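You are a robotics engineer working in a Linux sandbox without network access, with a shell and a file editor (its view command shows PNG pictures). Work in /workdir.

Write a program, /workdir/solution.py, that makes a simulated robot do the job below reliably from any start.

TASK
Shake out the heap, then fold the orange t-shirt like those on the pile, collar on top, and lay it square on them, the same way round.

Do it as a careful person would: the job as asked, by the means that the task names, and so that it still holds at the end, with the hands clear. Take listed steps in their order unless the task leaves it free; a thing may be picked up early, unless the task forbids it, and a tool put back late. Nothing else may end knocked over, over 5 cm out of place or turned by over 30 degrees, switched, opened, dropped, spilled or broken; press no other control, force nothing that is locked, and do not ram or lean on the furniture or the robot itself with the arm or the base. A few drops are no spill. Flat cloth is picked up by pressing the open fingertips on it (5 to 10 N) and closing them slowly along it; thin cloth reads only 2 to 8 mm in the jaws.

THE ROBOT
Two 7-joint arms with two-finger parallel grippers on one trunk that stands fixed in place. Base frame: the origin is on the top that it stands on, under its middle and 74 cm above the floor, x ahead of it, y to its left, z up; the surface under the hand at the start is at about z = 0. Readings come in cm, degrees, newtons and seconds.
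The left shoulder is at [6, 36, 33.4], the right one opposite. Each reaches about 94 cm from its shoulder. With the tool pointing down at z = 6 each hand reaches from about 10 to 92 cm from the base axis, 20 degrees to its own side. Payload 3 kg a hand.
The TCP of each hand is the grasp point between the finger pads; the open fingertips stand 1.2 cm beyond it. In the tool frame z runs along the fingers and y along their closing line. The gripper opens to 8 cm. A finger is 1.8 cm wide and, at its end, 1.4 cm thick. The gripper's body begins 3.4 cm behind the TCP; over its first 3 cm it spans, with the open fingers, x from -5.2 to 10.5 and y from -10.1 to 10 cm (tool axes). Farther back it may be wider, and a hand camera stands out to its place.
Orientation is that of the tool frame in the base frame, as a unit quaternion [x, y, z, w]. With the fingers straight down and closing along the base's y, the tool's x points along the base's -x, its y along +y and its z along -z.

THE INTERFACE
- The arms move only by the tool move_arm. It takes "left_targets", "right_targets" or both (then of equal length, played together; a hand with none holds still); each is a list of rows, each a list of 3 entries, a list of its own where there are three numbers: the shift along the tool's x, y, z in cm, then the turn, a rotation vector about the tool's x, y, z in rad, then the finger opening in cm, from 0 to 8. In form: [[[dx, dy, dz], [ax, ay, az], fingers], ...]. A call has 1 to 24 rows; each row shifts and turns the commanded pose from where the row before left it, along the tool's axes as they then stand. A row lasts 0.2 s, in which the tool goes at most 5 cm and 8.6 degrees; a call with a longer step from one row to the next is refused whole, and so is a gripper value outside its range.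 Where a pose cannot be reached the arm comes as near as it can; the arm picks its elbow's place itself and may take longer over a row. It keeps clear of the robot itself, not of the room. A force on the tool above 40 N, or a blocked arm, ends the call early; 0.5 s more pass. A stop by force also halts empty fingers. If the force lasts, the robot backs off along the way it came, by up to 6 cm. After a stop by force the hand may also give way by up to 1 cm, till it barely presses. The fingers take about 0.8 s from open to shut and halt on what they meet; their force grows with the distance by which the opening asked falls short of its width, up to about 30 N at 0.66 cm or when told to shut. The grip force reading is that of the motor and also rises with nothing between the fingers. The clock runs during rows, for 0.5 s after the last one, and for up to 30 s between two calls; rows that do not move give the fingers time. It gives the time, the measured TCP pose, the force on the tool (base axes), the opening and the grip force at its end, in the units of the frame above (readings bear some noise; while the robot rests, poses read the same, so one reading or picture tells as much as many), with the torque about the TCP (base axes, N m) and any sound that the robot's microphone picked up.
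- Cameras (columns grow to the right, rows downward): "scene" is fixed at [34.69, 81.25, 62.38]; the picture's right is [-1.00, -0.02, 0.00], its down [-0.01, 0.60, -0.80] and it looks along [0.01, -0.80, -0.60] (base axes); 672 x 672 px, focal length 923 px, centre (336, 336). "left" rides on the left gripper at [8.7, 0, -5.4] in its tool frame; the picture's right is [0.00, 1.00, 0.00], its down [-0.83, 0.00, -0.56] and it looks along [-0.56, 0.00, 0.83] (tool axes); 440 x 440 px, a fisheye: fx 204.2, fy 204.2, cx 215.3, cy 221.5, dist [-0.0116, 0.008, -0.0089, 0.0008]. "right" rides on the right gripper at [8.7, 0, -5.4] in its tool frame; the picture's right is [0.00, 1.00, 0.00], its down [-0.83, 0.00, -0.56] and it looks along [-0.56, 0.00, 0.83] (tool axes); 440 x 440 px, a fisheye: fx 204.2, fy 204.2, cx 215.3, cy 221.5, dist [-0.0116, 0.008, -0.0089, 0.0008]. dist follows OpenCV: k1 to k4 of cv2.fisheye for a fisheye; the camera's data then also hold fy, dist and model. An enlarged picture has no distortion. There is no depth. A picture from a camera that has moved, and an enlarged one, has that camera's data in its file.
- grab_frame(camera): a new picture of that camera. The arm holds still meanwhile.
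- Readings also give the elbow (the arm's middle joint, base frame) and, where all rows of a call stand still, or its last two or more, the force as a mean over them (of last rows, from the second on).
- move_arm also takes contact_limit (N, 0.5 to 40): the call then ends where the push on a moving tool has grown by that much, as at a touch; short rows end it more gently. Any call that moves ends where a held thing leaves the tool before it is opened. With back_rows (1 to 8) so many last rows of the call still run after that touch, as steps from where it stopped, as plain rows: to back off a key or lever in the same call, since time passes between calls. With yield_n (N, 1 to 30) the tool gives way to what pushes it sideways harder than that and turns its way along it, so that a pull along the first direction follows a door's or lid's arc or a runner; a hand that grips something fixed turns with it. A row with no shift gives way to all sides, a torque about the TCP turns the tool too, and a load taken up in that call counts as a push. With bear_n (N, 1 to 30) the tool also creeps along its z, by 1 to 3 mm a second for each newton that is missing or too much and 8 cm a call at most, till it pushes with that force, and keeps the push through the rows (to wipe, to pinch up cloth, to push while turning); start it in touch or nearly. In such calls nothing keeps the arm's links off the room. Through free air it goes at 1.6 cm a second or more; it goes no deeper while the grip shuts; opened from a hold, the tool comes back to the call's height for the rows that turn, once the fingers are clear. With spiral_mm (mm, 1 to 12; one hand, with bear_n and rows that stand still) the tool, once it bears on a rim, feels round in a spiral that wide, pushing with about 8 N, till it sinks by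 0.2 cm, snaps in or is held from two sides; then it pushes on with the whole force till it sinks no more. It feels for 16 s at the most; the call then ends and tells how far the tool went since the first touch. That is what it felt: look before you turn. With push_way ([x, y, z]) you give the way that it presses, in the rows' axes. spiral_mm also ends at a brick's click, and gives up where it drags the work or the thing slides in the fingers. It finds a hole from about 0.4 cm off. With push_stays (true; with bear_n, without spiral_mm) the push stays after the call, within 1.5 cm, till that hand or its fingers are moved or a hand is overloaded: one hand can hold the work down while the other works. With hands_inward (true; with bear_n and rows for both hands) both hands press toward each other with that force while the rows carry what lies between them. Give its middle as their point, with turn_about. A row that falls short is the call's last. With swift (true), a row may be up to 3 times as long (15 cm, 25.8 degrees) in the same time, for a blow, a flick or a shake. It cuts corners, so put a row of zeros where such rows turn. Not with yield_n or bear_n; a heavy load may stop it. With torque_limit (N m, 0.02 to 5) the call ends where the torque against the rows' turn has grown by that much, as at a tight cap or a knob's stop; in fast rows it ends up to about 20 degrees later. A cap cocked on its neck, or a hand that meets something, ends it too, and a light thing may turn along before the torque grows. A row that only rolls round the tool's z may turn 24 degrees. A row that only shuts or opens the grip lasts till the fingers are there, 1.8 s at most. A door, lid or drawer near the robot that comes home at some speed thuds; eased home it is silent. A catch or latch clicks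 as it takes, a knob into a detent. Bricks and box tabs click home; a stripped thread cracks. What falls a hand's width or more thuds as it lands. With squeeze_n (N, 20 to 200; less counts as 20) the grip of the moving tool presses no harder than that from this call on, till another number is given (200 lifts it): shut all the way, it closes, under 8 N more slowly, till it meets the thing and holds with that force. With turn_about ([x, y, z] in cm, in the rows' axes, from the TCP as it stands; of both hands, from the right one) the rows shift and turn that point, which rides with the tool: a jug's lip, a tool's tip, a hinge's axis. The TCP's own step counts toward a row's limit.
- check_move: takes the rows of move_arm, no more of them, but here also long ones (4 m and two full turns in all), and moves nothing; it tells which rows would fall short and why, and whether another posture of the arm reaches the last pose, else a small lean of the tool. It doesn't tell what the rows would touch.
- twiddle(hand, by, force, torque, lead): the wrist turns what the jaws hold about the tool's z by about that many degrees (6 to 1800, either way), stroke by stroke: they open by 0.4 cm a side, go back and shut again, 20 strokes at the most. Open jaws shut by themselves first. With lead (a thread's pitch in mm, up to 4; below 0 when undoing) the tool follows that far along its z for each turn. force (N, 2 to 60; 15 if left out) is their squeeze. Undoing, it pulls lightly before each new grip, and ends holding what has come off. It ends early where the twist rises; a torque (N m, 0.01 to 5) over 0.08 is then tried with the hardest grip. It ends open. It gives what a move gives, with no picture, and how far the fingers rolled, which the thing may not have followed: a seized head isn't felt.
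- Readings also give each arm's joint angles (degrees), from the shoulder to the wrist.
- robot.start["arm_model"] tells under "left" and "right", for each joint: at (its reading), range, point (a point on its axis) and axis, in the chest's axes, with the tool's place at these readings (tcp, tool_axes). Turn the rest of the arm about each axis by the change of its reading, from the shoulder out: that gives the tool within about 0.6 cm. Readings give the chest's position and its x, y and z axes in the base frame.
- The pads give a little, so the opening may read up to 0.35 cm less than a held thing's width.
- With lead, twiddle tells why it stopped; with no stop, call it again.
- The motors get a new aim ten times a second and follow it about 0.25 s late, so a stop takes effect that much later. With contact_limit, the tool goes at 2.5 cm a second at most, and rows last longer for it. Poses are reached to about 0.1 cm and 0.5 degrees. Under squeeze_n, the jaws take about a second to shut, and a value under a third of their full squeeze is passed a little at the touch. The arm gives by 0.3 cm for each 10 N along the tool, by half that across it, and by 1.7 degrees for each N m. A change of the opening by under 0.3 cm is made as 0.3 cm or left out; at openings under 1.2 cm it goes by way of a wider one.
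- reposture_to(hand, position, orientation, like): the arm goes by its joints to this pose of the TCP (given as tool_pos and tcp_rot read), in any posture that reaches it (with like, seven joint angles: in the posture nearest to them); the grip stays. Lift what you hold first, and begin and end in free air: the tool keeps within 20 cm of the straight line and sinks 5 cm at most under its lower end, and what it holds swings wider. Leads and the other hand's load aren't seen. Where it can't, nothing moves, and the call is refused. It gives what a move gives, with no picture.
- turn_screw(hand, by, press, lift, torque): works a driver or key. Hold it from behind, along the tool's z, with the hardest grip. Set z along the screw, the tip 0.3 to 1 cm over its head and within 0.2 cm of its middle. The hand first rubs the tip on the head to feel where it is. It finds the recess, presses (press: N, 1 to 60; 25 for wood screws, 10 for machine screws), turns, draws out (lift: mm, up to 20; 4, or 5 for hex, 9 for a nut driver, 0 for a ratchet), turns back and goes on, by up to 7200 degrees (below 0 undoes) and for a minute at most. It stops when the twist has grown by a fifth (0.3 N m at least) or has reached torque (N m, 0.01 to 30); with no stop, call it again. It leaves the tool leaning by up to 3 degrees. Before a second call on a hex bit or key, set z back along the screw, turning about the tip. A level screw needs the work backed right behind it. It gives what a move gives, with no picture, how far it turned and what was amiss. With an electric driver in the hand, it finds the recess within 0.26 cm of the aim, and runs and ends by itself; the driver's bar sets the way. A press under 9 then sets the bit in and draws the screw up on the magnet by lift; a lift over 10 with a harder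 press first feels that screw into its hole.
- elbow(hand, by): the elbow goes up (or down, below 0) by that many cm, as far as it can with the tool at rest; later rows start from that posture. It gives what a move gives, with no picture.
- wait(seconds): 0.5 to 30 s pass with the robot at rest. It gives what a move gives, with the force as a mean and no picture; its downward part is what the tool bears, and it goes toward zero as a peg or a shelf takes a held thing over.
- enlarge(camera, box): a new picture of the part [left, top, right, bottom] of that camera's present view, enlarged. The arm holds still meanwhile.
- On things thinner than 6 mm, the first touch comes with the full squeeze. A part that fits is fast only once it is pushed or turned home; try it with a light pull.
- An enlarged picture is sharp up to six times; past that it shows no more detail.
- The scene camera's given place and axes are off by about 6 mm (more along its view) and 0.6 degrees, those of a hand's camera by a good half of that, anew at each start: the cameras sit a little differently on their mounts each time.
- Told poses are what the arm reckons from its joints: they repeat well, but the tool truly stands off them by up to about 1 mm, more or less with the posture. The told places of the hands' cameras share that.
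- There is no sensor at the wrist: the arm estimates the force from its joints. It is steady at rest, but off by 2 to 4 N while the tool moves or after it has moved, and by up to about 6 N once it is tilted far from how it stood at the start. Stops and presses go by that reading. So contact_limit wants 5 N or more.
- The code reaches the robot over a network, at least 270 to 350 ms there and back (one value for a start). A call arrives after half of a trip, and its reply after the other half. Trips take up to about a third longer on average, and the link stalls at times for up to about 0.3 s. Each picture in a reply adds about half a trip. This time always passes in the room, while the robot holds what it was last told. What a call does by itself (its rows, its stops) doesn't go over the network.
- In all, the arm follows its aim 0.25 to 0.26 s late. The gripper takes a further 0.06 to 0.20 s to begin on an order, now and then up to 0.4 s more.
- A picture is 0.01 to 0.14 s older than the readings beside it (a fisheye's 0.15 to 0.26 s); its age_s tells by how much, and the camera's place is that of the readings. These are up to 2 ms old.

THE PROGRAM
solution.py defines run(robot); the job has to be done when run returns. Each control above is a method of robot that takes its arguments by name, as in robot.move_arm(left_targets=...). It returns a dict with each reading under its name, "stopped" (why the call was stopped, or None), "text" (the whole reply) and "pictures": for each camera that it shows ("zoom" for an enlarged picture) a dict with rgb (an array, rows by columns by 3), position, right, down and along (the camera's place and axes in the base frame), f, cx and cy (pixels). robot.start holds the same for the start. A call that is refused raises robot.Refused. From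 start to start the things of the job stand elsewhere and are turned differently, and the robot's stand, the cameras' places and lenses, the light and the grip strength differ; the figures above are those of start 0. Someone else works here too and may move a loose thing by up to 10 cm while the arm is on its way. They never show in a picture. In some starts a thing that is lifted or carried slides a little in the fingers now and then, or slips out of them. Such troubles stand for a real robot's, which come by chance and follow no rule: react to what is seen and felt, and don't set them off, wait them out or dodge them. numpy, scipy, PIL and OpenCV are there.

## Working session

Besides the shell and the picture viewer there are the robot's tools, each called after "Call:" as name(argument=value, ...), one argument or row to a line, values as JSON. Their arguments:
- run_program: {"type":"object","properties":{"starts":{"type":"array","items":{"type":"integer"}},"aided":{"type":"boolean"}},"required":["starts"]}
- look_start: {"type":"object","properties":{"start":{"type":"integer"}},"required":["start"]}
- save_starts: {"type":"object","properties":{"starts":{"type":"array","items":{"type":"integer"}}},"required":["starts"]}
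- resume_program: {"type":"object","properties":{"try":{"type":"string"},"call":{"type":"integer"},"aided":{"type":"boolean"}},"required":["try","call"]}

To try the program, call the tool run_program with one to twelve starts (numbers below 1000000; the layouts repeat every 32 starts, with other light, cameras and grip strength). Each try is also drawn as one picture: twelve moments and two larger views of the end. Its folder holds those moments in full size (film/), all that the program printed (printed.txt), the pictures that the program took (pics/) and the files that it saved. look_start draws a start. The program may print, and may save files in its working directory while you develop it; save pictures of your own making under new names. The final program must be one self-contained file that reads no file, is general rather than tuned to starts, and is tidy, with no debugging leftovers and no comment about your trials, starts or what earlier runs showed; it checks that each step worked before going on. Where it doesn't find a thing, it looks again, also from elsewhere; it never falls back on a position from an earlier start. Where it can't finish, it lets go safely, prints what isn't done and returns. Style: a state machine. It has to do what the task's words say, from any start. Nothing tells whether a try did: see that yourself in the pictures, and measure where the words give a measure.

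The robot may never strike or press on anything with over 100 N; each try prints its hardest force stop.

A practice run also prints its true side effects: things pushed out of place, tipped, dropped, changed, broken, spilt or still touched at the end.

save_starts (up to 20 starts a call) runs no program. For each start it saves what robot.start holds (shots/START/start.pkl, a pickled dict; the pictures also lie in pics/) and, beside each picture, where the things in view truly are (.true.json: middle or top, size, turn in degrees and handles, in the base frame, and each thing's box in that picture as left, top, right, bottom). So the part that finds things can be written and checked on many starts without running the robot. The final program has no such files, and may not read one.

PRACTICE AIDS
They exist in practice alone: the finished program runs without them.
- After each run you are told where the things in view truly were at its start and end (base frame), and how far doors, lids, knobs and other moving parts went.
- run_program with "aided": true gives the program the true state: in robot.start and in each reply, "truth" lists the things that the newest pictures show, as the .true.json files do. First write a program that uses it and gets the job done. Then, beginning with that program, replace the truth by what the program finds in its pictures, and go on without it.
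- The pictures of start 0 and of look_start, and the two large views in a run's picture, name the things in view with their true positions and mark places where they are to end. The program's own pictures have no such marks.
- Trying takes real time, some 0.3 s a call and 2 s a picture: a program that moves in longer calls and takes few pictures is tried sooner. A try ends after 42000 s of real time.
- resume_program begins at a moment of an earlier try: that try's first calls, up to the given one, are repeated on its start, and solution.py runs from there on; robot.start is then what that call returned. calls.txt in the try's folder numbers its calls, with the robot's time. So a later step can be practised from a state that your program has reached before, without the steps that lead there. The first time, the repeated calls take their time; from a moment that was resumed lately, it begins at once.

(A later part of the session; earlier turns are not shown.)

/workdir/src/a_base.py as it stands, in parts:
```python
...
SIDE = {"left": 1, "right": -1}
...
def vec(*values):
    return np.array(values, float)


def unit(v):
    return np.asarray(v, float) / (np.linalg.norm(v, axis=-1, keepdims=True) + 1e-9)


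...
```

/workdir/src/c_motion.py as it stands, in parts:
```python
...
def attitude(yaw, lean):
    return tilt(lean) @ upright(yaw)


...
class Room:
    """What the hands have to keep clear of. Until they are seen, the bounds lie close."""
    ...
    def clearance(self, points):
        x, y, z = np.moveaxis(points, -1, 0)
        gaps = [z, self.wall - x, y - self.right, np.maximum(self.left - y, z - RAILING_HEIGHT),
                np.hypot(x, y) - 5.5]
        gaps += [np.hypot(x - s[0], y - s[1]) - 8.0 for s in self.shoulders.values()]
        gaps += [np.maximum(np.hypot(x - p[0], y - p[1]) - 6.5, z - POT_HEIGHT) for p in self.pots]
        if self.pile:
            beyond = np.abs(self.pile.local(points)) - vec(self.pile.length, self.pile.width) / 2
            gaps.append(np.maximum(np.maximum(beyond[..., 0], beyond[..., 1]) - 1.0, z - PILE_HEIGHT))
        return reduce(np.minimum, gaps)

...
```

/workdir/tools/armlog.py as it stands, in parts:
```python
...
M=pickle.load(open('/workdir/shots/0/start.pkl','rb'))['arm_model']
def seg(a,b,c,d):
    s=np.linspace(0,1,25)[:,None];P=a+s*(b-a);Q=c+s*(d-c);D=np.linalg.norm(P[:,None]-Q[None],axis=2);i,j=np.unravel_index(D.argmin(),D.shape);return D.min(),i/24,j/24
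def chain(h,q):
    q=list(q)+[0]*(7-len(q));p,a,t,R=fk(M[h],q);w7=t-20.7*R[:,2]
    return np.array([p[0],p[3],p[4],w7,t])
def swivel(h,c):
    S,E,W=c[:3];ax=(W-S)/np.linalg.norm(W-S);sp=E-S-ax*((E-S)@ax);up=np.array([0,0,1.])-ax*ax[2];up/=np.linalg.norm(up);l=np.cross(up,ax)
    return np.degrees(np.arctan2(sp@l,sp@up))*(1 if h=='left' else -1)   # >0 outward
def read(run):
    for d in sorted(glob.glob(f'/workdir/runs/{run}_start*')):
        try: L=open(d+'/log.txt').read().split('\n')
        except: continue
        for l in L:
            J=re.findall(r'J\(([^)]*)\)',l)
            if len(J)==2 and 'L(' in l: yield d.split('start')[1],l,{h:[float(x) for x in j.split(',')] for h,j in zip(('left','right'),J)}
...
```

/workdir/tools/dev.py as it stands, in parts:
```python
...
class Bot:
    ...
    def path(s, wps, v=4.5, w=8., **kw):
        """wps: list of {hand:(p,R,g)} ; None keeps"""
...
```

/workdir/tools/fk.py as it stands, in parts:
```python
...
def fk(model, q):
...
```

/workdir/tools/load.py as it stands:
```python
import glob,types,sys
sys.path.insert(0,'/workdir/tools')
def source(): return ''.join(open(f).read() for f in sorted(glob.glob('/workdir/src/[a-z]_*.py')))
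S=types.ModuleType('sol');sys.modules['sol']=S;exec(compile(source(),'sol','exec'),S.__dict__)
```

```bash
cd /workdir; python3 - <<'EOF'
p='src/c_motion.py';s=open(p).read()
s=s.replace("gaps += [np.hypot(x - s[0], y - s[1]) - 8.0 for s in self.shoulders.values()]","gaps += [np.maximum(np.hypot(x - s[0], y - s[1]), z - s[2]) - 8.0 for s in self.shoulders.values()]")
open(p,'w').write(s)
EOF
cat > tools/mockall.sh <<'EOF'
cd /workdir/tools; (OMP_NUM_THREADS=1 python3 mock.py $(seq 0 15) > /tmp/m1.txt 2>&1 &  OMP_NUM_THREADS=1 python3 mock.py $(seq 16 31) > /tmp/m2.txt 2>&1; wait); cat /tmp/m1.txt /tmp/m2.txt | grep -v "^The shirt lies" | cut -c1-${1:-330}
EOF
bash tools/mockall.sh
```

```text
0 wall 65 ['stack', 'check'] 17 top 20,1 L 22 rows 577 calls 80 cpu 12 | open.rel.l(-10,-20) open.rel.r(-10,20) tack.pin.r(20,-30) tack.rel.r(30,-25)
1 wall 65 ['stack', 'check'] 17 top 20,0 L 22 rows 570 calls 79 cpu 11 | open.rel.l(-10,-20) open.rel.r(-10,20) tack.pin.r(20,-30) tack.rel.r(25,-40)
2 wall 65 ['stack', 'check'] 17 top 20,0 L 22 rows 583 calls 80 cpu 10 | hang.pin.l(10,-20) open.rel.l(-10,-20) open.rel.r(-10,20) tack.pin.r(20,-30) tack.rel.r(35,-5)
3 wall 75 ['stack', 'check'] 17 top 24,1 L 22 rows 584 calls 80 cpu 10 | tack.pin.r(20,-30) tack.rel.r(0,-25)
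4 wall 70 ['stack', 'check'] 17 top 24,0 L 22 rows 575 calls 79 cpu 10 | tack.pin.r(20,-30) tack.rel.r(15,-25)
5 wall 65 ['stack', 'check'] 17 top 20,0 L 22 rows 572 calls 79 cpu 10 | open.rel.l(-10,-20) open.rel.r(-10,20) tack.pin.r(20,-30) tack.rel.r(15,-25)
6 wall 75 ['stack', 'check'] 17 top 24,0 L 22 rows 584 calls 79 cpu 10 | tack.pin.r(20,-30) tack.rel.l(15,25)
7 wall 65 ['stack', 'check'] 17 top 20,3 L 22 rows 586 calls 79 cpu 11 | open.rel.l(-10,-20) open.rel.r(-10,20) ross.rel.l(20,-10) tack.pin.l(15,25) tack.pin.r(20,-30) tack.rel.r(15,-25)
8 wall 70 ['stack', 'check'] 17 top 24,3 L 22 rows 581 calls 80 cpu 12 | tack.pin.l(15,20) tack.pin.r(20,-30) tack.rel.l(30,5) tack.rel.r(30,-30)
9 wall 55 ['stack', 'check'] 17 top 18,0 L 22 rows 598 calls 81 cpu 11 | hang.pin.l(20,-10) open.rel.l(-10,-20) open.rel.r(-10,20) ross.pin.l(20,20) tack.pin.r(15,-50) tack.rel.l(25,20) tack.rel.r(10,-25)
10 wall 60 ['stack', 'check'] 17 top 19,1 L 22 rows 565 calls 79 cpu 10 | open.rel.l(-10,-20) open.rel.r(-10,20) tack.pin.r(15,-50) tack.rel.r(15,-35)
11 wall 50 ['stack', 'check'] 17 top 15,0 L 22 rows 626 calls 82 cpu 10 | hang.pin.l(10,-20) open.rel.l(-10,-25) open.rel.r(-10,25) ross.pin.l(-20,-20) ross.rel.l(15,-20) ross.rel.r(20,15) eves.rel.l(25,0) eves.rel.r(25,0) tack.pin.r(20,-30) tack.rel.r(10,-45)
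12 wall 75 ['stack', 'check'] 17 top 24,0 L 22 rows 584 calls 79 cpu 12 | tack.pin.r(20,-30) tack.rel.l(-10,30)
13 wall 65 ['stack', 'check'] 17 top 20,1 L 22 rows 566 calls 79 cpu 11 | open.rel.l(-10,-20) open.rel.r(-10,20) tack.pin.r(20,-30) tack.rel.r(20,-25)
14 wall 75 ['stack', 'check'] 17 top 24,11 L 22 rows 582 calls 79 cpu 11 | open.pin.l(0,-25) ross.rel.l(25,-5) tack.pin.l(15,20) tack.pin.r(25,-30) tack.rel.r(20,-25)
15 wall 75 ['stack', 'check'] 17 top 24,0 L 22 rows 586 calls 80 cpu 12 | tack.pin.r(20,-30) tack.rel.r(20,-20)
16 wall 70 ['stack', 'check'] 17 top 24,12 L 22 rows 591 calls 79 cpu 12 | open.pin.l(0,-25) open.rel.l(-10,-20) ross.rel.l(25,-5) tack.pin.l(15,20) tack.pin.r(25,-30) tack.rel.r(5,-25)
17 wall 65 ['stack', 'check'] 17 top 20,0 L 22 rows 581 calls 80 cpu 11 | open.rel.l(-10,-20) open.rel.r(-10,20) tack.pin.r(20,-30) tack.rel.r(15,-35)
stack: the right hand has no room for its next move
18 wall 55 ['stack', 'recove'] 17 top 18,5 L 22 rows 568 calls 76 cpu 9 | open.rel.l(-10,-20) open.rel.r(-10,20) ross.pin.l(20,20) ross.rel.l(25,-15) tack.pin.r(25,-30)
19 wall 65 ['stack', 'check'] 17 top 20,0 L 22 rows 572 calls 79 cpu 10 | open.rel.l(-10,-20) open.rel.r(-10,20) tack.pin.r(15,-50) tack.rel.r(0,-35)
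20 wall 65 ['stack', 'check'] 17 top 20,0 L 22 rows 579 calls 79 cpu 10 | open.rel.l(-10,-20) open.rel.r(-10,20) tack.pin.r(20,-30) tack.rel.r(0,-30)
21 wall 65 ['stack', 'check'] 17 top 20,3 L 22 rows 575 calls 80 cpu 10 | open.rel.l(-10,-20) open.rel.r(-10,20) ross.rel.l(20,-10) tack.pin.l(15,25) tack.pin.r(20,-30) tack.rel.r(35,-20)
22 wall 75 ['stack', 'check'] 17 top 24,0 L 22 rows 581 calls 79 cpu 10 | tack.pin.r(20,-30) tack.rel.l(-10,20) tack.rel.r(35,5)
23 wall 75 ['stack', 'check'] 17 top 24,0 L 22 rows 581 calls 79 cpu 11 | tack.pin.r(20,-30) tack.rel.r(20,-25)
24 wall 75 ['stack', 'check'] 17 top 24,2 L 22 rows 586 calls 80 cpu 12 | tack.pin.l(15,20) tack.pin.r(20,-30) tack.rel.r(15,-35)
25 wall 65 ['stack', 'check'] 17 top 20,0 L 22 rows 579 calls 80 cpu 11 | open.rel.l(-10,-20) open.rel.r(-10,20) tack.pin.r(20,-30) tack.rel.r(20,-20)
26 wall 65 ['stack', 'check'] 17 top 20,0 L 22 rows 575 calls 79 cpu 10 | open.rel.l(-10,-20) open.rel.r(-10,20) tack.pin.r(20,-30) tack.rel.r(20,-35)
27 wall 75 ['stack', 'check'] 17 top 24,0 L 22 rows 578 calls 79 cpu 10 | tack.pin.r(20,-30)
28 wall 75 ['stack', 'check'] 17 top 24,2 L 22 rows 582 calls 80 cpu 12 | tack.pin.l(15,20) tack.pin.r(20,-30) tack.rel.r(0,-25)
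stack: the right hand has no room for its next move
29 wall 50 ['stack', 'recove'] 17 top 15,0 L 22 rows 551 calls 75 cpu 10 | hang.pin.l(15,-20) open.rel.l(-10,-25) open.rel.r(-10,25) ross.pin.l(-20,-20) ross.rel.l(20,-15) ross.rel.r(20,15) eves.rel.l(25,0) eves.rel.r(25,0) tack.pin.r(15,-50)
30 wall 55 ['stack', 'check'] 17 top 18,14 L 22 rows 608 calls 81 cpu 9 | open.pin.l(0,-25) open.rel.l(-10,-25) open.rel.r(-10,20) ross.pin.l(20,20) ross.pin.r(-20,20) ross.rel.l(35,-5) eves.rel.l(25,0) tack.pin.l(15,20) tack.rel.r(40,-25)
31 wall 75 ['stack', 'check'] 17 top 24,1 L 22 rows 588 calls 80 cpu 11 | tack.pin.l(15,20) tack.pin.r(20,-30) tack.rel.r(15,-25)
```

```bash
cd /workdir/tools; cat > /tmp/t1.py <<'EOF'
import sys; sys.path.insert(0,'/workdir/tools')
from load import S; import numpy as np
from scipy.spatial.distance import cdist
np.set_printoptions(precision=1,suppress=True,linewidth=200)
R=S.Room({'left':S.vec(6,36,33.4),'right':S.vec(6,-36,33.4)},wall=75,left=55,right=-78)
names=['tcp','body','flange','wrist','wrist2']+['b']*4+['f']*4+['cam','cam2','bump','hump','elbow','fore','fore2','lump','end']
for x in (36,45):
 for span in (12,14):
  for lx in (0,15,25):
    for ly in (0,8,15,22):
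        b={h:R.arm(h,S.vec(x,S.SIDE[h]*span/2,2.5),S.attitude(-90*S.SIDE[h],(lx,ly*S.SIDE[h]))) for h in S.HANDS}
        d=cdist(b['left'][0],b['right'][0])-S.BALLS_APART; i,j=np.unravel_index(d.argmin(),d.shape)
        print(x,span,lx,ly,'%.1f'%d.min(),names[i],names[j],'lump',b['left'][0][-2],'end',b['left'][0][-1],'bend %.0f'%b['left'][2])
EOF
python3 /tmp/t1.py
```

```text
36 12 0 0 0.0 wrist wrist lump [24.1  6.6 23.2] end [29.8 12.2 23.2] bend 9
36 12 0 8 -2.7 lump lump lump [25.   4.3 23.6] end [27.7 11.8 22.6] bend 5
36 12 0 15 -9.5 lump lump lump [31.   0.9 25.3] end [27.9  8.1 23.4] bend 0
36 12 0 22 -5.4 lump lump lump [33.4  3.  26. ] end [28.8  9.1 23.6] bend -2
36 12 15 0 -6.1 lump lump lump [30.3  2.7 25.4] end [33.7  9.8 24.5] bend 28
36 12 15 8 -5.4 lump lump lump [31.6  3.  25.8] end [33.  10.7 24.3] bend 23
36 12 15 15 -4.1 lump lump lump [33.3  3.6 26.1] end [32.8 11.4 24.1] bend 21
36 12 15 22 -1.7 lump lump lump [35.3  4.9 26.3] end [33.1 12.2 23.9] bend 21
36 12 25 0 -7.9 lump lump lump [34.7  1.7 26. ] end [37.3  9.2 24.7] bend 40
36 12 25 8 -5.7 lump lump lump [35.8  2.9 26.2] end [36.8 10.6 24.5] bend 36
36 12 25 15 -3.4 lump lump lump [37.1  4.  26.3] end [36.7 11.7 24.2] bend 33
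36 12 25 22 -0.6 lump lump lump [38.7  5.4 26.2] end [36.8 12.8 23.9] bend 33
36 14 0 0 2.0 wrist wrist lump [24.1  7.4 23.2] end [29.7 13.1 23.2] bend 9
36 14 0 8 -1.2 lump lump lump [25.1  5.1 23.7] end [27.7 12.6 22.6] bend 5
36 14 0 15 -8.1 lump lump lump [31.7  1.7 25.4] end [28.1  8.6 23.5] bend 0
36 14 0 22 -3.6 lump lump lump [33.8  3.9 26.1] end [29.   9.8 23.7] bend -2
36 14 15 0 -4.5 lump lump lump [30.4  3.5 25.4] end [33.7 10.7 24.6] bend 27
36 14 15 8 -3.8 lump lump lump [31.7  3.8 25.8] end [32.9 11.6 24.3] bend 23
36 14 15 15 -2.5 lump lump lump [33.5  4.5 26.1] end [32.8 12.2 24.2] bend 21
36 14 15 22 0.1 lump lump lump [35.5  5.7 26.3] end [33.1 13.  24. ] bend 21
36 14 25 0 -6.2 lump lump lump [34.7  2.6 25.9] end [37.3 10.1 24.7] bend 39
36 14 25 8 -4.0 lump lump lump [35.9  3.7 26.1] end [36.8 11.5 24.5] bend 35
36 14 25 15 -1.7 lump lump lump [37.2  4.8 26.2] end [36.7 12.6 24.3] bend 33
36 14 25 22 1.2 lump lump lump [38.8  6.3 26.2] end [36.8 13.7 24. ] bend 33
45 12 0 0 -1.4 lump lump lump [33.1  5.  23.2] end [38.  11.4 23.2] bend 16
45 12 0 8 -3.8 lump lump lump [34.3  3.8 23.7] end [36.6 11.4 22.6] bend 11
45 12 0 15 -4.2 lump lump lump [36.2  3.6 24.6] end [36.2 11.3 22.5] bend 10
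45 12 0 22 -2.4 lump lump lump [38.5  4.5 25.4] end [36.5 11.7 22.5] bend 12
45 12 15 0 -6.7 lump lump lump [39.4  2.3 25.4] end [42.6  9.6 24.6] bend 35
45 12 15 8 -5.1 lump lump lump [40.5  3.2 25.8] end [42.  10.9 24.3] bend 31
45 12 15 15 -3.3 lump lump lump [41.9  4.  26.1] end [41.8 11.8 24. ] bend 29
45 12 15 22 -0.8 lump lump lump [43.6  5.3 26.3] end [41.9 12.7 23.8] bend 28
45 12 25 0 -8.2 lump lump lump [43.7  1.6 25.9] end [46.3  9.1 24.7] bend 48
45 12 25 8 -5.3 lump lump lump [44.6  3.1 26.2] end [45.8 10.8 24.5] bend 44
45 12 25 15 -2.6 lump lump lump [45.7  4.4 26.3] end [45.7 12.1 24.1] bend 42
45 12 25 22 0.4 lump lump lump [47.1  5.9 26.3] end [45.7 13.4 23.7] bend 41
45 14 0 0 0.3 lump lump lump [33.2  5.8 23.2] end [37.9 12.3 23.2] bend 16
45 14 0 8 -2.4 lump lump lump [34.4  4.5 23.8] end [36.5 12.2 22.7] bend 10
45 14 0 15 -2.6 lump lump lump [36.4  4.4 24.6] end [36.2 12.1 22.6] bend 10
45 14 0 22 -0.7 lump lump lump [38.8  5.3 25.5] end [36.6 12.4 22.6] bend 12
45 14 15 0 -5.0 lump lump lump [39.5  3.2 25.4] end [42.6 10.5 24.6] bend 35
45 14 15 8 -3.4 lump lump lump [40.6  4.  25.8] end [42.  11.7 24.3] bend 31
45 14 15 15 -1.6 lump lump lump [42.1  4.9 26.1] end [41.8 12.6 24. ] bend 28
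45 14 15 22 1.0 lump lump lump [43.8  6.2 26.3] end [42.  13.6 23.8] bend 28
45 14 25 0 -6.4 lump lump lump [43.8  2.5 25.9] end [46.3 10.  24.8] bend 48
45 14 25 8 -3.6 lump lump lump [44.7  3.9 26.2] end [45.8 11.7 24.5] bend 44
45 14 25 15 -0.9 lump lump lump [45.9  5.3 26.3] end [45.7 13.  24.2] bend 42
45 14 25 22 2.2 lump lump lump [47.2  6.8 26.3] end [45.7 14.3 23.8] bend 41
```

```bash
cd /workdir; cat tools/armlog.py tools/fk.py; for r in 017_start22 018_start22 019_start22 021_start54; do echo == $r; grep -E " (stack|fold_hem) move" runs/$r/log.txt | cut -c1-260; done
```

```text
import re,glob,pickle,numpy as np,sys
sys.path.insert(0,'/workdir/tools')
from fk import fk
np.set_printoptions(precision=1,suppress=True,linewidth=220)
M=pickle.load(open('/workdir/shots/0/start.pkl','rb'))['arm_model']
def seg(a,b,c,d):
    s=np.linspace(0,1,25)[:,None];P=a+s*(b-a);Q=c+s*(d-c);D=np.linalg.norm(P[:,None]-Q[None],axis=2);i,j=np.unravel_index(D.argmin(),D.shape);return D.min(),i/24,j/24
def chain(h,q):
    q=list(q)+[0]*(7-len(q));p,a,t,R=fk(M[h],q);w7=t-20.7*R[:,2]
    return np.array([p[0],p[3],p[4],w7,t])
def swivel(h,c):
    S,E,W=c[:3];ax=(W-S)/np.linalg.norm(W-S);sp=E-S-ax*((E-S)@ax);up=np.array([0,0,1.])-ax*ax[2];up/=np.linalg.norm(up);l=np.cross(up,ax)
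    return np.degrees(np.arctan2(sp@l,sp@up))*(1 if h=='left' else -1)   # >0 outward
def read(run):
    for d in sorted(glob.glob(f'/workdir/runs/{run}_start*')):
        try: L=open(d+'/log.txt').read().split('\n')
        except: continue
        for l in L:
            J=re.findall(r'J\(([^)]*)\)',l)
            if len(J)==2 and 'L(' in l: yield d.split('start')[1],l,{h:[float(x) for x in j.split(',')] for h,j in zip(('left','right'),J)}
N='UFWH'
if __name__=='__main__':
    best={}
    for st,l,J in read(sys.argv[1]):
        c={h:chain(h,J[h]) for h in J}
        D={N[i]+N[j]:seg(*c['left'][i:i+2],*c['right'][j:j+2]) for i in range(4) for j in range(4)}
        bad='meet' in l or 'blocked' in l
        if bad: print(st,l.split()[0],l.split()[1],'sw %.0f %.0f'%(swivel('left',c['left']),swivel('right',c['right'])),c['left'][-1],c['right'][-1],' '.join('%s %.1f(%.1f,%.1f)'%(k,*v) for k,v in sorted(D.items(),key=lambda kv:kv[1][0])[:4]),'|',re.findall(r"(left|right) hand|short by ([\d.]+)|(blocked[^;]*)",l)[:2])
        else:
            for k,v in D.items(): best.setdefault(''.join(sorted(k)),[]).append((round(v[0],1),st,l.split()[0]))
    for k in best: print(k,sorted(best[k])[:5])
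import numpy as np
from scipy.spatial.transform import Rotation as Ro
def fk(model, q):
    R=np.eye(3); t=np.zeros(3); pts=[]; axs=[]
    for a0,a,p,ax in zip(model['at'],q,model['point'],model['axis']):
        p=np.array(p);ax=np.array(ax)/np.linalg.norm(ax)
        pts.append(R@p+t); axs.append(R@ax)
        Q=Ro.from_rotvec(ax*np.radians(a-a0)).as_matrix()
        t=R@(p-Q@p)+t; R=R@Q
    return np.array(pts)+[0,0,33.4], np.array(axs), R@np.array(model['tcp'])+t+[0,0,33.4], R@np.array(model['tool_axes']).T
== 017_start22
61 fold_hem move_arm t=164.0 n=13 L(52.7,2.7,25.5) g5.77 Fz0.2 J(3,8,32,123,6,44) R(48.1,-19.7,25.4) g5.81 Fz0.0 J(50,-14,-32,145,4,43)  
62 fold_hem move_arm t=167.2 n=12 L(59.9,7.1,13.0) g3.48 Fz-0.7 J(-6,30,33,117,-12,34) R(60.3,-10.7,12.9) g3.51 Fz0.9 J(48,27,-25,118,34,38)  
63 fold_hem move_arm t=168.8 n=3 L(59.9,7.1,2.7) g3.48 Fz-1.2 J(0,42,25,114,-19,24) R(60.4,-10.7,2.7) g3.51 Fz0.4 J(43,39,-18,114,44,30)  
64 fold_hem move_arm t=172.0 n=12 L(60.5,6.2,1.5) g0.26 Fz6.8 J(2,45,24,111,-20,24) R(59.8,-9.8,1.6) g0.22 Fz7.1 J(44,41,-17,114,44,28)  
66 fold_hem move_arm t=177.2 n=19 L(22.7,4.3,3.4) g0.26 Fz0.3 J(2,25,47,154,11,22) R(23.0,-10.1,3.4) g0.18 Fz1.7 J(64,15,-15,156,59,40)  
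68 fold_hem move_arm t=185.3 n=9 L(23.8,6.5,13.6) g2.44 Fz-0.2 J(-21,-7,71,154,41,54) R(24.1,-12.0,13.6) g2.48 Fz0.4 J(59,-6,-20,160,34,54)  
69 fold_hem move_arm t=188.9 n=13 L(29.3,1.9,25.8) g5.25 Fz-1.4 J(-21,-41,69,142,46,73) R(30.1,-20.7,25.8) g5.29 Fz1.2 J(42,-35,-14,161,-0,67)  
70 fold_hem move_arm t=192.1 n=12 L(34.8,-2.6,38.0) g7.99 Fz-0.1 J(-40,-48,70,117,47,96) R(36.0,-29.4,38.0) g7.99 Fz-0.4 J(30,-41,-16,146,-7,84)  
74 stack move_arm t=197.6 n=7 L(36.1,20.0,38.0) g7.99 Fz-0.9 J(-3,-37,24,142,17,83) R(58.8,-39.4,38.0) g7.99 Fz1.4 J(27,1,-31,108,0,81)  
76 stack move_arm t=203.5 n=21 L(38.9,3.5,12.9) g4.51 Fz-0.5 J(12,11,28,139,13,40) R(39.4,-10.3,12.9) g4.48 Fz1.1 J(39,6,-11,146,55,47)  
77 stack move_arm t=205.0 n=3 L(38.9,3.7,3.2) g4.51 Fz1.1 J(16,27,24,138,6,27) R(39.2,-10.3,3.2) g4.48 Fz1.8 J(37,25,-12,141,78,51)  
78 stack move_arm t=208.2 n=12 L(37.6,3.5,2.0) g0.26 Fz3.9 J(17,28,24,139,6,24) R(37.8,-9.6,2.4) g0.85 Fz3.7 J(38,25,-10,142,81,50)  
80 stack move_arm t=211.7 n=11 L(29.6,3.4,29.5) g0.26 Fz-2.2 J(24,-28,29,150,21,53) R(30.2,-10.7,29.5) g0.52 Fz0.7 J(34,-26,-12,158,52,71)  
82 stack move_arm t=217.2 n=21 L(66.4,-30.3,29.7) g0.22 Fz-6.7 J(35,55,19,63,-20,15) R(68.5,-44.0,29.6) g0.44 Fz-0.1 J(10,8,-20,123,61,31)  
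84 stack move_arm t=222.2 n=18 L(44.7,-33.7,7.3) g0.22 Fz-2.2 J(43,60,22,74,-14,32) R(47.0,-47.6,7.2) g0.44 Fz6.8 J(10,24,-28,132,28,57)  
86 stack move_arm t=225.5 n=9 L(45.5,-31.8,17.0) g3.03 Fz-2.1 J(39,48,26,81,-12,37) R(47.7,-49.5,17.0) g3.0 Fz-0.2 J(10,12,-33,128,18,69)  
== 018_start22
61 fold_hem move_arm t=164.0 n=13 L(52.6,2.5,25.4) g5.77 Fz1.0 J(4,8,31,124,6,44) R(48.1,-19.5,25.5) g5.81 Fz-0.2 J(63,-16,-45,145,-2,43)  
62 fold_hem move_arm t=167.3 n=12 L(59.8,6.7,12.8) g3.48 Fz-1.0 J(2,29,26,117,-6,33) R(60.2,-10.3,12.9) g3.51 Fz1.0 J(58,29,-35,117,41,41)  
63 fold_hem move_arm t=168.7 n=3 L(60.0,6.6,2.8) g3.48 Fz-0.8 J(6,41,21,114,-10,23) R(60.4,-10.3,2.7) g3.51 Fz1.2 J(51,42,-26,113,52,34)  
64 fold_hem move_arm t=171.9 n=12 L(59.1,5.2,1.7) g0.3 Fz8.8 J(8,42,20,114,-11,21) R(61.4,-8.8,1.6) g0.37 Fz9.2 J(51,45,-25,109,51,34)  
66 fold_hem move_arm t=176.4 n=14 L(28.9,4.3,3.9) g0.3 Fz0.9 J(-4,27,46,149,11,25) R(29.5,-9.4,4.0) g0.37 Fz1.3 J(70,18,-26,150,55,41)  
68 fold_hem move_arm t=179.8 n=9 L(30.2,6.2,14.2) g2.52 Fz-1.5 J(-23,0,66,150,34,47) R(30.4,-11.4,14.2) g2.44 Fz-0.4 J(68,-6,-32,156,28,46)  
69 fold_hem move_arm t=183.4 n=13 L(32.5,1.8,26.1) g5.29 Fz-1.4 J(-19,-27,66,139,34,65) R(33.3,-20.3,26.1) g5.25 Fz-0.2 J(42,-33,-14,159,-3,62)  
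70 fold_hem move_arm t=186.6 n=12 L(34.8,-2.6,38.0) g7.99 Fz-0.5 J(-26,-28,66,120,31,83) R(36.0,-29.4,38.1) g7.96 Fz1.7 J(20,-40,-7,146,-2,83)  
74 stack move_arm t=193.3 n=7 L(35.9,20.0,38.0) g7.99 Fz-0.1 J(23,-33,2,142,6,81) R(58.8,-39.2,38.0) g7.96 Fz0.2 J(15,1,-18,108,-0,81)  
76 stack move_arm t=199.4 n=21 L(40.8,5.0,13.0) g4.51 Fz0.2 J(39,10,-1,139,27,40) R(41.8,-8.9,13.1) g4.48 Fz2.5 J(27,9,0,142,52,48)  
77 stack move_arm t=200.8 n=3 L(40.8,5.1,3.1) g4.51 Fz-0.1 J(39,25,1,136,37,29) R(42.0,-8.8,3.2) g4.48 Fz1.9 J(27,26,0,136,68,44)  
78 stack move_arm t=204.0 n=12 L(38.5,4.5,2.1) g0.7 Fz7.8 J(39,26,4,138,40,26) R(39.8,-8.4,2.3) g0.26 Fz3.3 J(27,26,2,138,72,42)  
80 stack move_arm t=207.5 n=11 L(31.5,4.1,29.6) g0.63 Fz-2.9 J(53,-24,-3,150,2,50) R(32.9,-9.7,29.8) g0.26 Fz-0.5 J(24,-27,1,157,57,64)  
82 stack move_arm t=212.8 n=20 L(66.5,-30.4,29.4) g0.63 Fz-6.6 J(49,53,-1,62,15,15) R(68.6,-44.2,29.5) g0.22 Fz-0.7 J(1,8,-11,123,59,30)  
84 stack move_arm t=217.8 n=18 L(45.0,-33.8,7.7) g0.59 Fz-0.8 J(54,57,7,74,23,32) R(47.2,-47.4,7.4) g0.22 Fz2.0 J(4,24,-22,130,18,59)  
86 stack move_arm t=221.8 n=9 L(46.1,-31.7,17.3) g3.0 Fz-2.1 J(52,45,7,81,22,38) R(48.3,-49.5,17.4) g3.0 Fz1.6 J(5,13,-25,126,11,72)  
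== 019_start22
74 stack move_arm t=195.1 n=17 L(39.7,4.7,13.1) g5.99 Fz-0.4 J(31,8,9,143,24,33) R(41.1,-8.7,13.0) g5.96 Fz0.7 J(23,9,5,142,52,47)  
75 stack move_arm t=196.5 n=3 L(39.9,4.6,3.0) g5.99 Fz-0.1 J(37,25,5,137,10,26) R(41.0,-8.8,3.0) g5.96 Fz1.8 J(18,27,8,137,71,44)  
76 stack move_arm t=200.2 n=12 L(37.2,4.4,1.9) g0.85 Fz9.3 J(38,25,6,141,12,21) R(38.2,-8.1,2.4) g0.7 Fz6.6 J(19,26,10,141,76,42)  
77 stack move_arm t=203.2 n=11 L(33.9,4.0,27.5) g0.78 Fz-1.7 J(39,-19,9,148,9,48) R(35.1,-9.2,27.7) g0.67 Fz0.4 J(16,-20,8,154,60,65)  
80 stack move_arm t=208.8 n=19 L(66.2,-30.8,28.7) g0.78 Fz-5.5 J(44,54,6,63,1,14) R(68.1,-44.0,28.5) g0.67 Fz1.4 J(-6,8,-3,124,61,28)  
83 stack move_arm t=214.2 n=18 L(45.8,-33.8,7.7) g0.78 Fz-0.3 J(60,57,0,74,-3,31) R(47.5,-47.1,7.5) g0.63 Fz3.6 J(-10,19,-10,136,31,48)  
84 stack move_arm t=216.9 n=9 L(46.5,-31.8,17.2) g3.48 Fz-3.2 J(60,45,-0,81,-1,36) R(48.7,-49.1,17.3) g3.51 Fz0.8 J(-10,8,-14,132,23,62)  
== 021_start54
102 fold_hem move_arm t=302.3 n=13 L(55.2,4.5,25.5) g5.8 Fz-0.1 J(-17,13,49,121,-1,45) R(48.9,-16.9,25.4) g5.8 Fz0.4 J(26,-9,-4,142,13,44)  
103 fold_hem move_arm t=305.7 n=12 L(61.7,7.6,13.0) g3.5 Fz0.2 J(-12,34,39,114,-19,36) R(61.6,-6.2,13.0) g3.5 Fz0.1 J(23,28,4,112,12,36)  
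104 fold_hem move_arm t=307.2 n=3 L(61.8,7.7,2.8) g3.5 Fz-0.6 J(-6,46,31,110,-27,28) R(61.7,-6.1,2.8) g3.5 Fz-0.3 J(22,41,6,110,12,25)  
105 fold_hem move_arm t=310.5 n=12 L(60.8,6.4,2.1) g0.64 Fz6.6 J(-4,47,30,111,-28,26) R(62.8,-4.8,1.8) g0.64 Fz8.4 J(22,44,6,106,12,26)  
106 fold_hem move_arm t=314.4 n=15 L(36.6,6.7,3.9) g0.39 Fz1.9 J(-15,32,47,144,-9,27) R(36.6,-5.0,3.9) g0.36 Fz0.7 J(12,25,25,140,40,33)  
107 fold_hem move_arm t=317.5 n=9 L(36.7,8.7,14.2) g2.46 Fz-1.3 J(-45,14,79,148,9,41) R(36.6,-7.1,14.2) g2.49 Fz-0.7 J(8,5,26,145,39,48)  
116 stack move_arm t=342.5 n=19 L(43.3,8.1,13.0) g6.16 Fz0.1 J(34,9,0,141,25,35) R(44.9,-5.1,13.0) g5.88 Fz-0.1 J(15,14,21,134,8,38)  
117 stack move_arm t=344.6 n=3 L(43.3,8.1,3.0) g6.16 Fz-0.7 J(22,25,13,138,11,23) R(45.0,-5.2,3.0) g5.88 Fz-0.4 J(18,29,18,132,3,25)  
118 stack move_arm t=347.9 n=12 L(40.7,7.7,1.9) g0.81 Fz10.6 J(23,26,14,141,12,19) R(42.4,-5.3,1.9) g0.67 Fz8.6 J(19,29,18,136,3,21)  
119 stack move_arm t=353.2 n=22 L(63.6,-31.3,27.4) g0.76 Fz-1.0 J(40,53,14,64,-12,22) R(65.9,-44.6,27.3) g0.62 Fz1.2 J(-4,6,-5,128,32,27)  
120 stack move_arm t=357.2 n=12 L(48.0,-33.9,8.0) g0.78 Fz0.6 J(52,59,10,73,-12,27) R(49.3,-47.2,7.4) g0.62 Fz2.6 J(-8,15,-6,144,-11,24)  [('left hand out of reach, approached as far as the arm can', 'row 12 (row 12: the arm would meet the other arm; short by 
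121 stack move_arm t=360.2 n=9 L(47.1,-31.9,17.4) g3.47 Fz1.8 J(50,45,11,83,-9,30) R(49.2,-49.4,17.3) g3.53 Fz-1.2 J(-9,1,-6,143,-9,40)  
```

```bash
cd /workdir; cat > /tmp/t2.py <<'EOF'
import sys; sys.path.insert(0,'/workdir/tools')
from armlog import *
from load import S
R=S.Room({'left':S.vec(6,36,33.4),'right':S.vec(6,-36,33.4)},wall=75,left=55,right=-78)
for run in ('017','018','019','020','021'):
  for st,l,J in read(run):
    if l.split()[1] not in('stack','fold_hem') or l.split()[2]!='move_arm': continue
    o={}
    for h in J:
        p,a,t,Rm=fk(M[h],J[h]+[0]); ax=a[5]; 
        ax=ax*np.sign(ax@(S.SIDE[h]*np.cross((p[4]-(t-20.7*Rm[:,2]))/8.8,Rm[:,2])))
        up=-Rm[:,2]; lean=S.unit(up[:2])*np.degrees(np.arccos(up[2]))
        o[h]=dict(end=p[4],lump=p[4]+8*ax,t=t,w=t-20.7*Rm[:,2],lean=lean,mod=R.arm(h,t,S.attitude(0,lean))[0],sw=swivel(h,chain(h,J[h])))
    d=lambda a,b:np.linalg.norm(a-b)
    L,Q=o['left'],o['right']
    if d(L['t'],Q['t'])>16: continue
    print(run,l.split()[0],l.split()[1],'tcp',L['t'],'lean',L['lean'].round(),Q['lean'].round(),'sw %.0f %.0f'%(L['sw'],Q['sw']),'lump-lump %.1f (model %.1f) lump-wrist %.1f %.1f lump-end %.1f %.1f end-axis %.1f %.1f'%(d(L['lump'],Q['lump']),d(L['mod'][-2],Q['mod'][-2]),d(L['lump'],Q['w']),d(Q['lump'],L['w']),d(L['lump'],Q['end']),d(Q['lump'],L['end']),seg(L['end'],L['end'],Q['t'],Q['w'])[0],seg(Q['end'],Q['end'],L['t'],L['w'])[0]),'MEET' if 'meet' in l else 'BLOCK' if 'block' in l else '')
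EOF
python3 /tmp/t2.py; grep -h "blocked" runs/021_*/log.txt | cut -c1-330
```

```text
017 66 fold_hem tcp [23.2  4.2  3.5] lean [25.  5.] [ 31. -10.] sw 19 -4 lump-lump 12.4 (model 8.7) lump-wrist 23.8 13.0 lump-end 19.3 17.1 end-axis 26.5 20.4 
017 76 stack tcp [39.5  4.1 13.1] lean [15.  5.] [ 19. -30.] sw 5 -1 lump-lump 17.2 (model 16.6) lump-wrist 27.5 18.5 lump-end 22.7 22.7 end-axis 28.9 25.2 
017 77 stack tcp [38.1  3.8  2.9] lean [16.  4.] [ 19. -40.] sw 11 -5 lump-lump 23.4 (model 20.3) lump-wrist 31.8 20.8 lump-end 25.1 27.2 end-axis 30.3 25.5 
017 78 stack tcp [37.2  3.4  2.1] lean [15.  5.] [ 20. -40.] sw 11 -4 lump-lump 22.1 (model 18.6) lump-wrist 30.2 19.2 lump-end 23.5 25.7 end-axis 28.6 23.9 
017 80 stack tcp [29.3  3.  29.6] lean [0. 5.] [ 31. -45.] sw -15 6 lump-lump 29.4 (model 31.7) lump-wrist 37.4 25.6 lump-end 33.7 32.7 end-axis 30.6 30.6 
017 82 stack tcp [ 66.4 -30.3  29. ] lean [-30.  39.] [-34. -20.] sw 16 -3 lump-lump 28.9 (model 24.5) lump-wrist 36.2 23.7 lump-end 28.1 31.0 end-axis 35.0 23.4 
017 84 stack tcp [ 45.6 -33.3   7.3] lean [-1. 20.] [ 20. -20.] sw 19 -11 lump-lump 28.1 (model 25.5) lump-wrist 37.0 18.4 lump-end 30.0 27.1 end-axis 32.9 22.2 
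018 64 fold_hem tcp [59.4  5.   2.2] lean [-1. 11.] [  0. -10.] sw 14 -18 lump-lump 11.5 (model 8.9) lump-wrist 23.3 12.4 lump-end 17.9 16.3 end-axis 26.7 19.8 
018 66 fold_hem tcp [29.1  4.3  4. ] lean [25. 10.] [ 26. -10.] sw 20 -8 lump-lump 11.5 (model 8.5) lump-wrist 22.8 14.7 lump-end 18.8 17.4 end-axis 26.5 21.7 
018 76 stack tcp [40.9  5.  13. ] lean [15. 10.] [ 20. -30.] sw -0 0 lump-lump 16.7 (model 17.5) lump-wrist 27.1 20.6 lump-end 22.5 23.3 end-axis 29.3 27.0 
018 77 stack tcp [40.7  4.8  3.2] lean [15. 10.] [ 20. -35.] sw 0 -0 lump-lump 16.9 (model 17.4) lump-wrist 26.5 20.4 lump-end 20.1 23.4 end-axis 28.6 25.8 
018 78 stack tcp [38.1  4.2  1.8] lean [15. 10.] [ 19. -36.] sw 2 1 lump-lump 16.6 (model 16.8) lump-wrist 25.6 19.6 lump-end 18.8 22.8 end-axis 27.4 24.6 
018 80 stack tcp [31.8  4.3 29.7] lean [-0.  5.] [ 19. -45.] sw 1 -0 lump-lump 29.2 (model 29.2) lump-wrist 37.6 24.6 lump-end 33.8 32.1 end-axis 30.9 29.9 
018 82 stack tcp [ 66.4 -30.7  30.4] lean [-31.  40.] [-34. -20.] sw -1 -2 lump-lump 24.8 (model 24.0) lump-wrist 32.6 23.2 lump-end 24.2 28.8 end-axis 34.3 22.7 
018 84 stack tcp [ 45.3 -33.9   8.3] lean [ 5. 26.] [ 26. -16.] sw 6 -9 lump-lump 24.7 (model 23.9) lump-wrist 34.5 18.6 lump-end 27.4 26.3 end-axis 33.3 23.0 
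019 74 stack tcp [40.   4.9 13. ] lean [10. 10.] [ 20. -30.] sw 1 1 lump-lump 17.9 (model 18.3) lump-wrist 28.1 19.6 lump-end 23.1 23.6 end-axis 29.2 26.0 
019 75 stack tcp [39.9  4.2  3. ] lean [10. -0.] [ 20. -40.] sw 2 4 lump-lump 21.8 (model 21.0) lump-wrist 29.8 17.8 lump-end 22.9 24.8 end-axis 28.3 22.5 
019 76 stack tcp [37.4  4.6  1.8] lean [9. 1.] [ 20. -40.] sw 3 5 lump-lump 21.8 (model 20.7) lump-wrist 29.3 17.8 lump-end 22.5 24.7 end-axis 27.8 22.3 
019 77 stack tcp [33.8  3.9 27.9] lean [1. 5.] [ 20. -45.] sw -3 -3 lump-lump 27.1 (model 27.8) lump-wrist 35.8 23.3 lump-end 31.3 30.4 end-axis 30.3 28.6 
019 80 stack tcp [ 66.4 -30.5  28.5] lean [-30.  39.] [-35. -20.] sw 5 -0 lump-lump 26.4 (model 24.2) lump-wrist 33.6 23.1 lump-end 25.3 29.6 end-axis 34.2 22.9 
019 83 stack tcp [ 46.2 -33.3   7.8] lean [-10.  15.] [ 10. -24.] sw 0 -3 lump-lump 29.0 (model 28.4) lump-wrist 36.9 19.2 lump-end 29.6 27.9 end-axis 32.8 22.0 
020 74 stack tcp [40.   4.9 13. ] lean [10. 10.] [ 20. -30.] sw 1 1 lump-lump 17.2 (model 17.5) lump-wrist 27.4 19.1 lump-end 22.4 22.9 end-axis 28.7 25.5 
020 75 stack tcp [39.5  4.6  2.6] lean [10.  0.] [ 20. -40.] sw 2 4 lump-lump 22.2 (model 21.4) lump-wrist 30.2 18.6 lump-end 23.3 25.4 end-axis 28.8 23.3 
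020 76 stack tcp [37.8  4.1  2.1] lean [9. 0.] [ 20. -40.] sw 3 5 lump-lump 21.3 (model 20.2) lump-wrist 28.9 17.1 lump-end 22.1 24.1 end-axis 27.6 21.8 
020 77 stack tcp [ 59.3 -24.1  28.7] lean [-15.  25.] [ -9. -25.] sw 3 -0 lump-lump 24.1 (model 23.6) lump-wrist 34.2 20.8 lump-end 27.5 27.4 end-axis 33.3 25.2 
020 78 stack tcp [ 45.3 -33.8   7.2] lean [-5. 20.] [ -1. -25.] sw 3 -3 lump-lump 28.2 (model 27.1) lump-wrist 35.3 20.4 lump-end 27.5 28.9 end-axis 33.0 22.4 
021 74 fold_hem tcp [54.5  5.5 12.8] lean [ 0. 10.] [ -4. -10.] sw 5 1 lump-lump 11.8 (model 11.3) lump-wrist 20.0 19.5 lump-end 19.6 19.3 end-axis 25.2 24.6 
021 75 fold_hem tcp [54.7  5.9  2.8] lean [5. 5.] [ -0. -10.] sw 8 3 lump-lump 11.2 (model 8.8) lump-wrist 20.0 17.8 lump-end 19.1 18.5 end-axis 24.5 23.2 
021 76 fold_hem tcp [54.3  6.   1. ] lean [5. 5.] [ -1. -10.] sw 8 4 lump-lump 10.2 (model 7.7) lump-wrist 19.3 16.8 lump-end 18.1 17.4 end-axis 23.4 22.1 BLOCK
021 83 fold_hem tcp [53.1  7.1 12.9] lean [ 1. 10.] [ -0. -10.] sw 6 -3 lump-lump 11.9 (model 11.6) lump-wrist 21.8 17.7 lump-end 19.9 18.9 end-axis 26.3 23.7 
021 84 fold_hem tcp [52.8  7.1  2.3] lean [ 6. 15.] [ 5. -5.] sw 14 -6 lump-lump 11.5 (model 9.9) lump-wrist 21.7 17.8 lump-end 19.4 18.6 end-axis 26.7 24.1 
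021 85 fold_hem tcp [53.8  6.8  1.5] lean [ 5. 15.] [ 5. -5.] sw 14 -5 lump-lump 10.4 (model 9.1) lump-wrist 20.4 17.6 lump-end 18.4 17.8 end-axis 25.5 23.6 BLOCK
021 92 fold_hem tcp [53.4  6.5 12.8] lean [ 1. 10.] [ -1. -10.] sw 9 -13 lump-lump 11.0 (model 11.1) lump-wrist 22.0 15.6 lump-end 18.6 17.5 end-axis 26.0 22.4 
021 93 fold_hem tcp [53.4  6.7  2.1] lean [6. 4.] [  5. -15.] sw 13 -14 lump-lump 12.1 (model 9.5) lump-wrist 23.4 13.0 lump-end 18.1 16.9 end-axis 26.4 20.4 
021 94 fold_hem tcp [52.9  5.7  1.3] lean [5. 4.] [  5. -15.] sw 13 -14 lump-lump 11.1 (model 7.8) lump-wrist 22.4 10.0 lump-end 16.3 14.6 end-axis 24.4 17.3 
021 95 fold_hem tcp [34.2  4.4  4.1] lean [20. 10.] [ 25. -21.] sw 18 -6 lump-lump 14.3 (model 10.2) lump-wrist 25.2 14.4 lump-end 19.8 18.9 end-axis 27.2 21.4 
021 96 fold_hem tcp [34.6  6.5 14.4] lean [19. 11.] [ 30. -20.] sw 3 -1 lump-lump 16.1 (model 16.7) lump-wrist 26.2 20.5 lump-end 23.2 22.9 end-axis 29.5 27.2 
021 104 stack tcp [40.6  6.1 13.1] lean [10. 10.] [10. -5.] sw 4 -1 lump-lump 10.5 (model 10.7) lump-wrist 19.1 17.5 lump-end 18.3 17.9 end-axis 23.5 22.6 
021 105 stack tcp [40.4  6.1  2.6] lean [10. -0.] [10. -5.] sw 12 -1 lump-lump 10.6 (model 7.6) lump-wrist 20.7 12.7 lump-end 18.5 15.8 end-axis 22.3 18.1 
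021 106 stack tcp [37.7  5.3  1.9] lean [10.  1.] [10. -5.] sw 12 -0 lump-lump 11.1 (model 7.4) lump-wrist 21.4 12.5 lump-end 19.1 16.1 end-axis 22.8 18.2 
021 107 stack tcp [ 47.2 -26.6  30.1] lean [-1.  5.] [ 0. -5.] sw 25 11 lump-lump 14.5 (model 12.4) lump-wrist 25.7 10.1 lump-end 22.1 16.7 end-axis 25.3 17.2 
021 108 stack tcp [ 35.4 -28.8  15.9] lean [0. 6.] [ 10. -10.] sw 25 17 lump-lump 19.0 (model 16.9) lump-wrist 29.7 10.6 lump-end 26.2 19.0 end-axis 27.3 18.3 MEET
021 75 fold_hem tcp [57.8  7.  13.7] lean [-0. 10.] [ -0. -15.] sw 10 3 lump-lump 11.5 (model 9.3) lump-wrist 20.9 17.6 lump-end 19.4 18.6 end-axis 24.8 22.9 
021 76 fold_hem tcp [57.6  8.   2.5] lean [ 0. 10.] [  6. -15.] sw 12 6 lump-lump 12.5 (model 8.5) lump-wrist 22.6 17.0 lump-end 20.0 19.1 end-axis 25.9 23.2 
021 77 fold_hem tcp [56.7  6.2  1.7] lean [-0. 10.] [  5. -16.] sw 12 6 lump-lump 11.0 (model 7.2) lump-wrist 21.9 13.2 lump-end 18.1 16.4 end-axis 23.9 19.5 
021 78 fold_hem tcp [33.8  6.8  4. ] lean [20. 15.] [ 30. -24.] sw 16 12 lump-lump 13.5 (model 10.7) lump-wrist 24.1 17.6 lump-end 20.0 20.0 end-axis 26.7 23.9 
021 79 fold_hem tcp [33.3  8.9 13.7] lean [25. 15.] [ 30. -30.] sw 2 3 lump-lump 17.6 (model 18.4) lump-wrist 27.2 24.3 lump-end 24.5 25.1 end-axis 29.8 29.9 
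021 88 stack tcp [40.9  9.2 12.8] lean [10.  5.] [10. -5.] sw 3 5 lump-lump 11.8 (model 10.6) lump-wrist 19.0 18.3 lump-end 19.3 19.1 end-axis 23.2 22.8 
021 89 stack tcp [41.4  8.2  3.4] lean [ 9. -0.] [10. -5.] sw 7 9 lump-lump 11.7 (model 7.0) lump-wrist 18.2 17.0 lump-end 19.0 18.6 end-axis 21.0 20.4 
021 90 stack tcp [38.   8.   1.7] lean [10.  0.] [10. -5.] sw 8 10 lump-lump 12.7 (model 7.0) lump-wrist 19.4 16.8 lump-end 20.1 19.1 end-axis 21.8 20.6 
021 91 stack tcp [ 45.  -27.1  27.8] lean [-3. 10.] [ 1. -5.] sw 15 3 lump-lump 17.1 (model 15.7) lump-wrist 28.6 11.1 lump-end 23.8 18.6 end-axis 28.3 18.8 MEET
021 96 fold_hem tcp [52.6 12.  13.4] lean [-1. 10.] [ -0. -10.] sw 4 -5 lump-lump 10.9 (model 11.9) lump-wrist 19.7 19.1 lump-end 18.7 18.6 end-axis 25.2 24.8 
021 97 fold_hem tcp [52.3 10.9  3.1] lean [4. 5.] [  5. -10.] sw 11 -5 lump-lump 10.3 (model 8.1) lump-wrist 20.8 15.0 lump-end 18.2 16.7 end-axis 24.5 21.1 
021 98 fold_hem tcp [50.5 10.3  1. ] lean [5. 5.] [  4. -10.] sw 11 -5 lump-lump 10.1 (model 7.1) lump-wrist 21.2 12.7 lump-end 17.5 15.5 end-axis 23.7 19.1 
021 99 fold_hem tcp [50.2  9.6  3.5] lean [11. 10.] [  9. -11.] sw 16 -5 lump-lump 10.1 (model 7.0) lump-wrist 21.2 13.8 lump-end 17.6 16.1 end-axis 24.2 20.2 BLOCK
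021 106 fold_hem tcp [51.7 11.4 12.8] lean [-0. 10.] [ -0. -10.] sw 8 -6 lump-lump 10.6 (model 10.2) lump-wrist 20.1 17.1 lump-end 18.4 17.8 end-axis 24.3 22.7 
021 107 fold_hem tcp [52.5 11.9  3.2] lean [ 4. 15.] [ 5. -5.] sw 17 -8 lump-lump 10.9 (model 9.1) lump-wrist 20.4 17.8 lump-end 18.8 18.1 end-axis 25.2 23.3 
021 108 fold_hem tcp [52.2 10.8  2. ] lean [ 4. 15.] [ 4. -6.] sw 17 -8 lump-lump 10.4 (model 8.2) lump-wrist 20.2 16.9 lump-end 18.3 17.5 end-axis 24.8 22.5 BLOCK
021 103 fold_hem tcp [61.5  7.4 13.2] lean [ 0. 10.] [ -0. -10.] sw 21 2 lump-lump 14.8 (model 10.4) lump-wrist 23.2 18.9 lump-end 22.5 21.3 end-axis 26.5 24.3 
021 104 fold_hem tcp [62.   7.6  3.1] lean [-0. 10.] [ -0. -10.] sw 22 4 lump-lump 14.9 (model 8.8) lump-wrist 23.1 19.0 lump-end 22.6 21.4 end-axis 26.4 24.2 
021 105 fold_hem tcp [60.4  6.4  1.6] lean [ 0. 10.] [ -0. -10.] sw 22 4 lump-lump 14.0 (model 7.3) lump-wrist 23.5 16.0 lump-end 21.8 19.5 end-axis 25.6 21.6 
021 106 fold_hem tcp [36.1  6.8  3.8] lean [21. 10.] [ 25. -20.] sw 24 11 lump-lump 15.8 (model 9.3) lump-wrist 25.9 16.8 lump-end 22.9 21.0 end-axis 27.3 23.3 
021 116 stack tcp [43.7  8.2 13. ] lean [10. 10.] [10. -5.] sw 0 5 lump-lump 10.5 (model 10.3) lump-wrist 17.7 19.1 lump-end 18.0 18.3 end-axis 22.9 23.6 
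021 117 stack tcp [43.3  7.5  3.3] lean [10.  5.] [ 9. -6.] sw 6 9 lump-lump 10.0 (model 6.6) lump-wrist 17.6 16.9 lump-end 17.5 17.3 end-axis 21.4 21.1 
021 118 stack tcp [40.7  7.4  1.8] lean [10.  5.] [ 9. -5.] sw 6 9 lump-lump 10.5 (model 6.5) lump-wrist 17.9 17.3 lump-end 18.0 17.9 end-axis 21.7 21.4 
021 119 stack tcp [ 63.6 -31.2  27.3] lean [-25.  34.] [-24. -10.] sw 11 -1 lump-lump 21.8 (model 19.7) lump-wrist 32.3 17.2 lump-end 25.0 24.2 end-axis 33.2 21.4 
021 120 stack tcp [ 47.  -34.2   7.7] lean [-10.  20.] [4. 5.] sw 9 -2 lump-lump 17.8 (model 16.9) lump-wrist 29.4 10.0 lump-end 24.5 18.1 end-axis 28.3 17.6 MEET
76 fold_hem move_arm t=186.1 n=12 L(54.6,5.7,1.6) g0.51 Fz4.0 J(17,38,13,119,-3,26) R(56.0,-7.3,1.9) g0.58 Fz2.4 J(24,36,6,122,16,17) stopped in row 11 (right hand): the arm was blocked (forearm on the other arm); the commanded pose is now the measured one 
85 fold_hem move_arm t=208.6 n=12 L(53.9,6.5,1.7) g0.64 Fz3.0 J(5,38,23,124,5,19) R(54.2,-7.3,1.6) g0.67 Fz2.8 J(40,36,-9,120,27,28) stopped in row 11 (right hand): the arm was blocked (forearm on the other arm); the commanded pose is now the measured one 
99 fold_hem move_arm t=267.7 n=14 L(50.1,9.9,3.4) g0.3 Fz0.6 J(-3,33,29,129,-5,28) R(53.4,-1.4,4.0) g0.57 Fz0.2 J(42,36,-8,114,34,36) stopped in row 3 (right hand): the arm was blocked; the commanded pose is now the measured one 
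108 fold_hem move_arm t=290.6 n=12 L(52.2,10.7,1.7) g0.45 Fz2.0 J(-6,36,29,131,-4,16) R(53.1,-2.0,1.8) g0.62 Fz4.2 J(48,38,-12,116,30,30) stopped in row 11 (left hand): the arm was blocked (forearm on the other arm); the commanded pose is now the measured one 
62 inspect_sides move_arm t=181.2 n=9 L(46.4,5.7,36.4) g8.01 Fz0.2 J(64,-7,-27,120,-0,70) R(43.1,-15.7,30.9) g8.01 Fz0.5 J(-90,40,118,141,-21,62) stopped in row 8 (right hand): the arm was blocked; the commanded pose is now the measured one 
63 inspect_sides move_arm t=182.6 n=4 L(46.5,5.8,36.4) g8.01 Fz0.8 J(64,-7,-27,120,0,70) R(42.6,-16.1,31.4) g8.01 Fz0.4 J(-91,42,119,142,-21,64) stopped in row 3 (right hand): the arm was blocked (forearm on something outside); the commanded pose is now the measured one 
```

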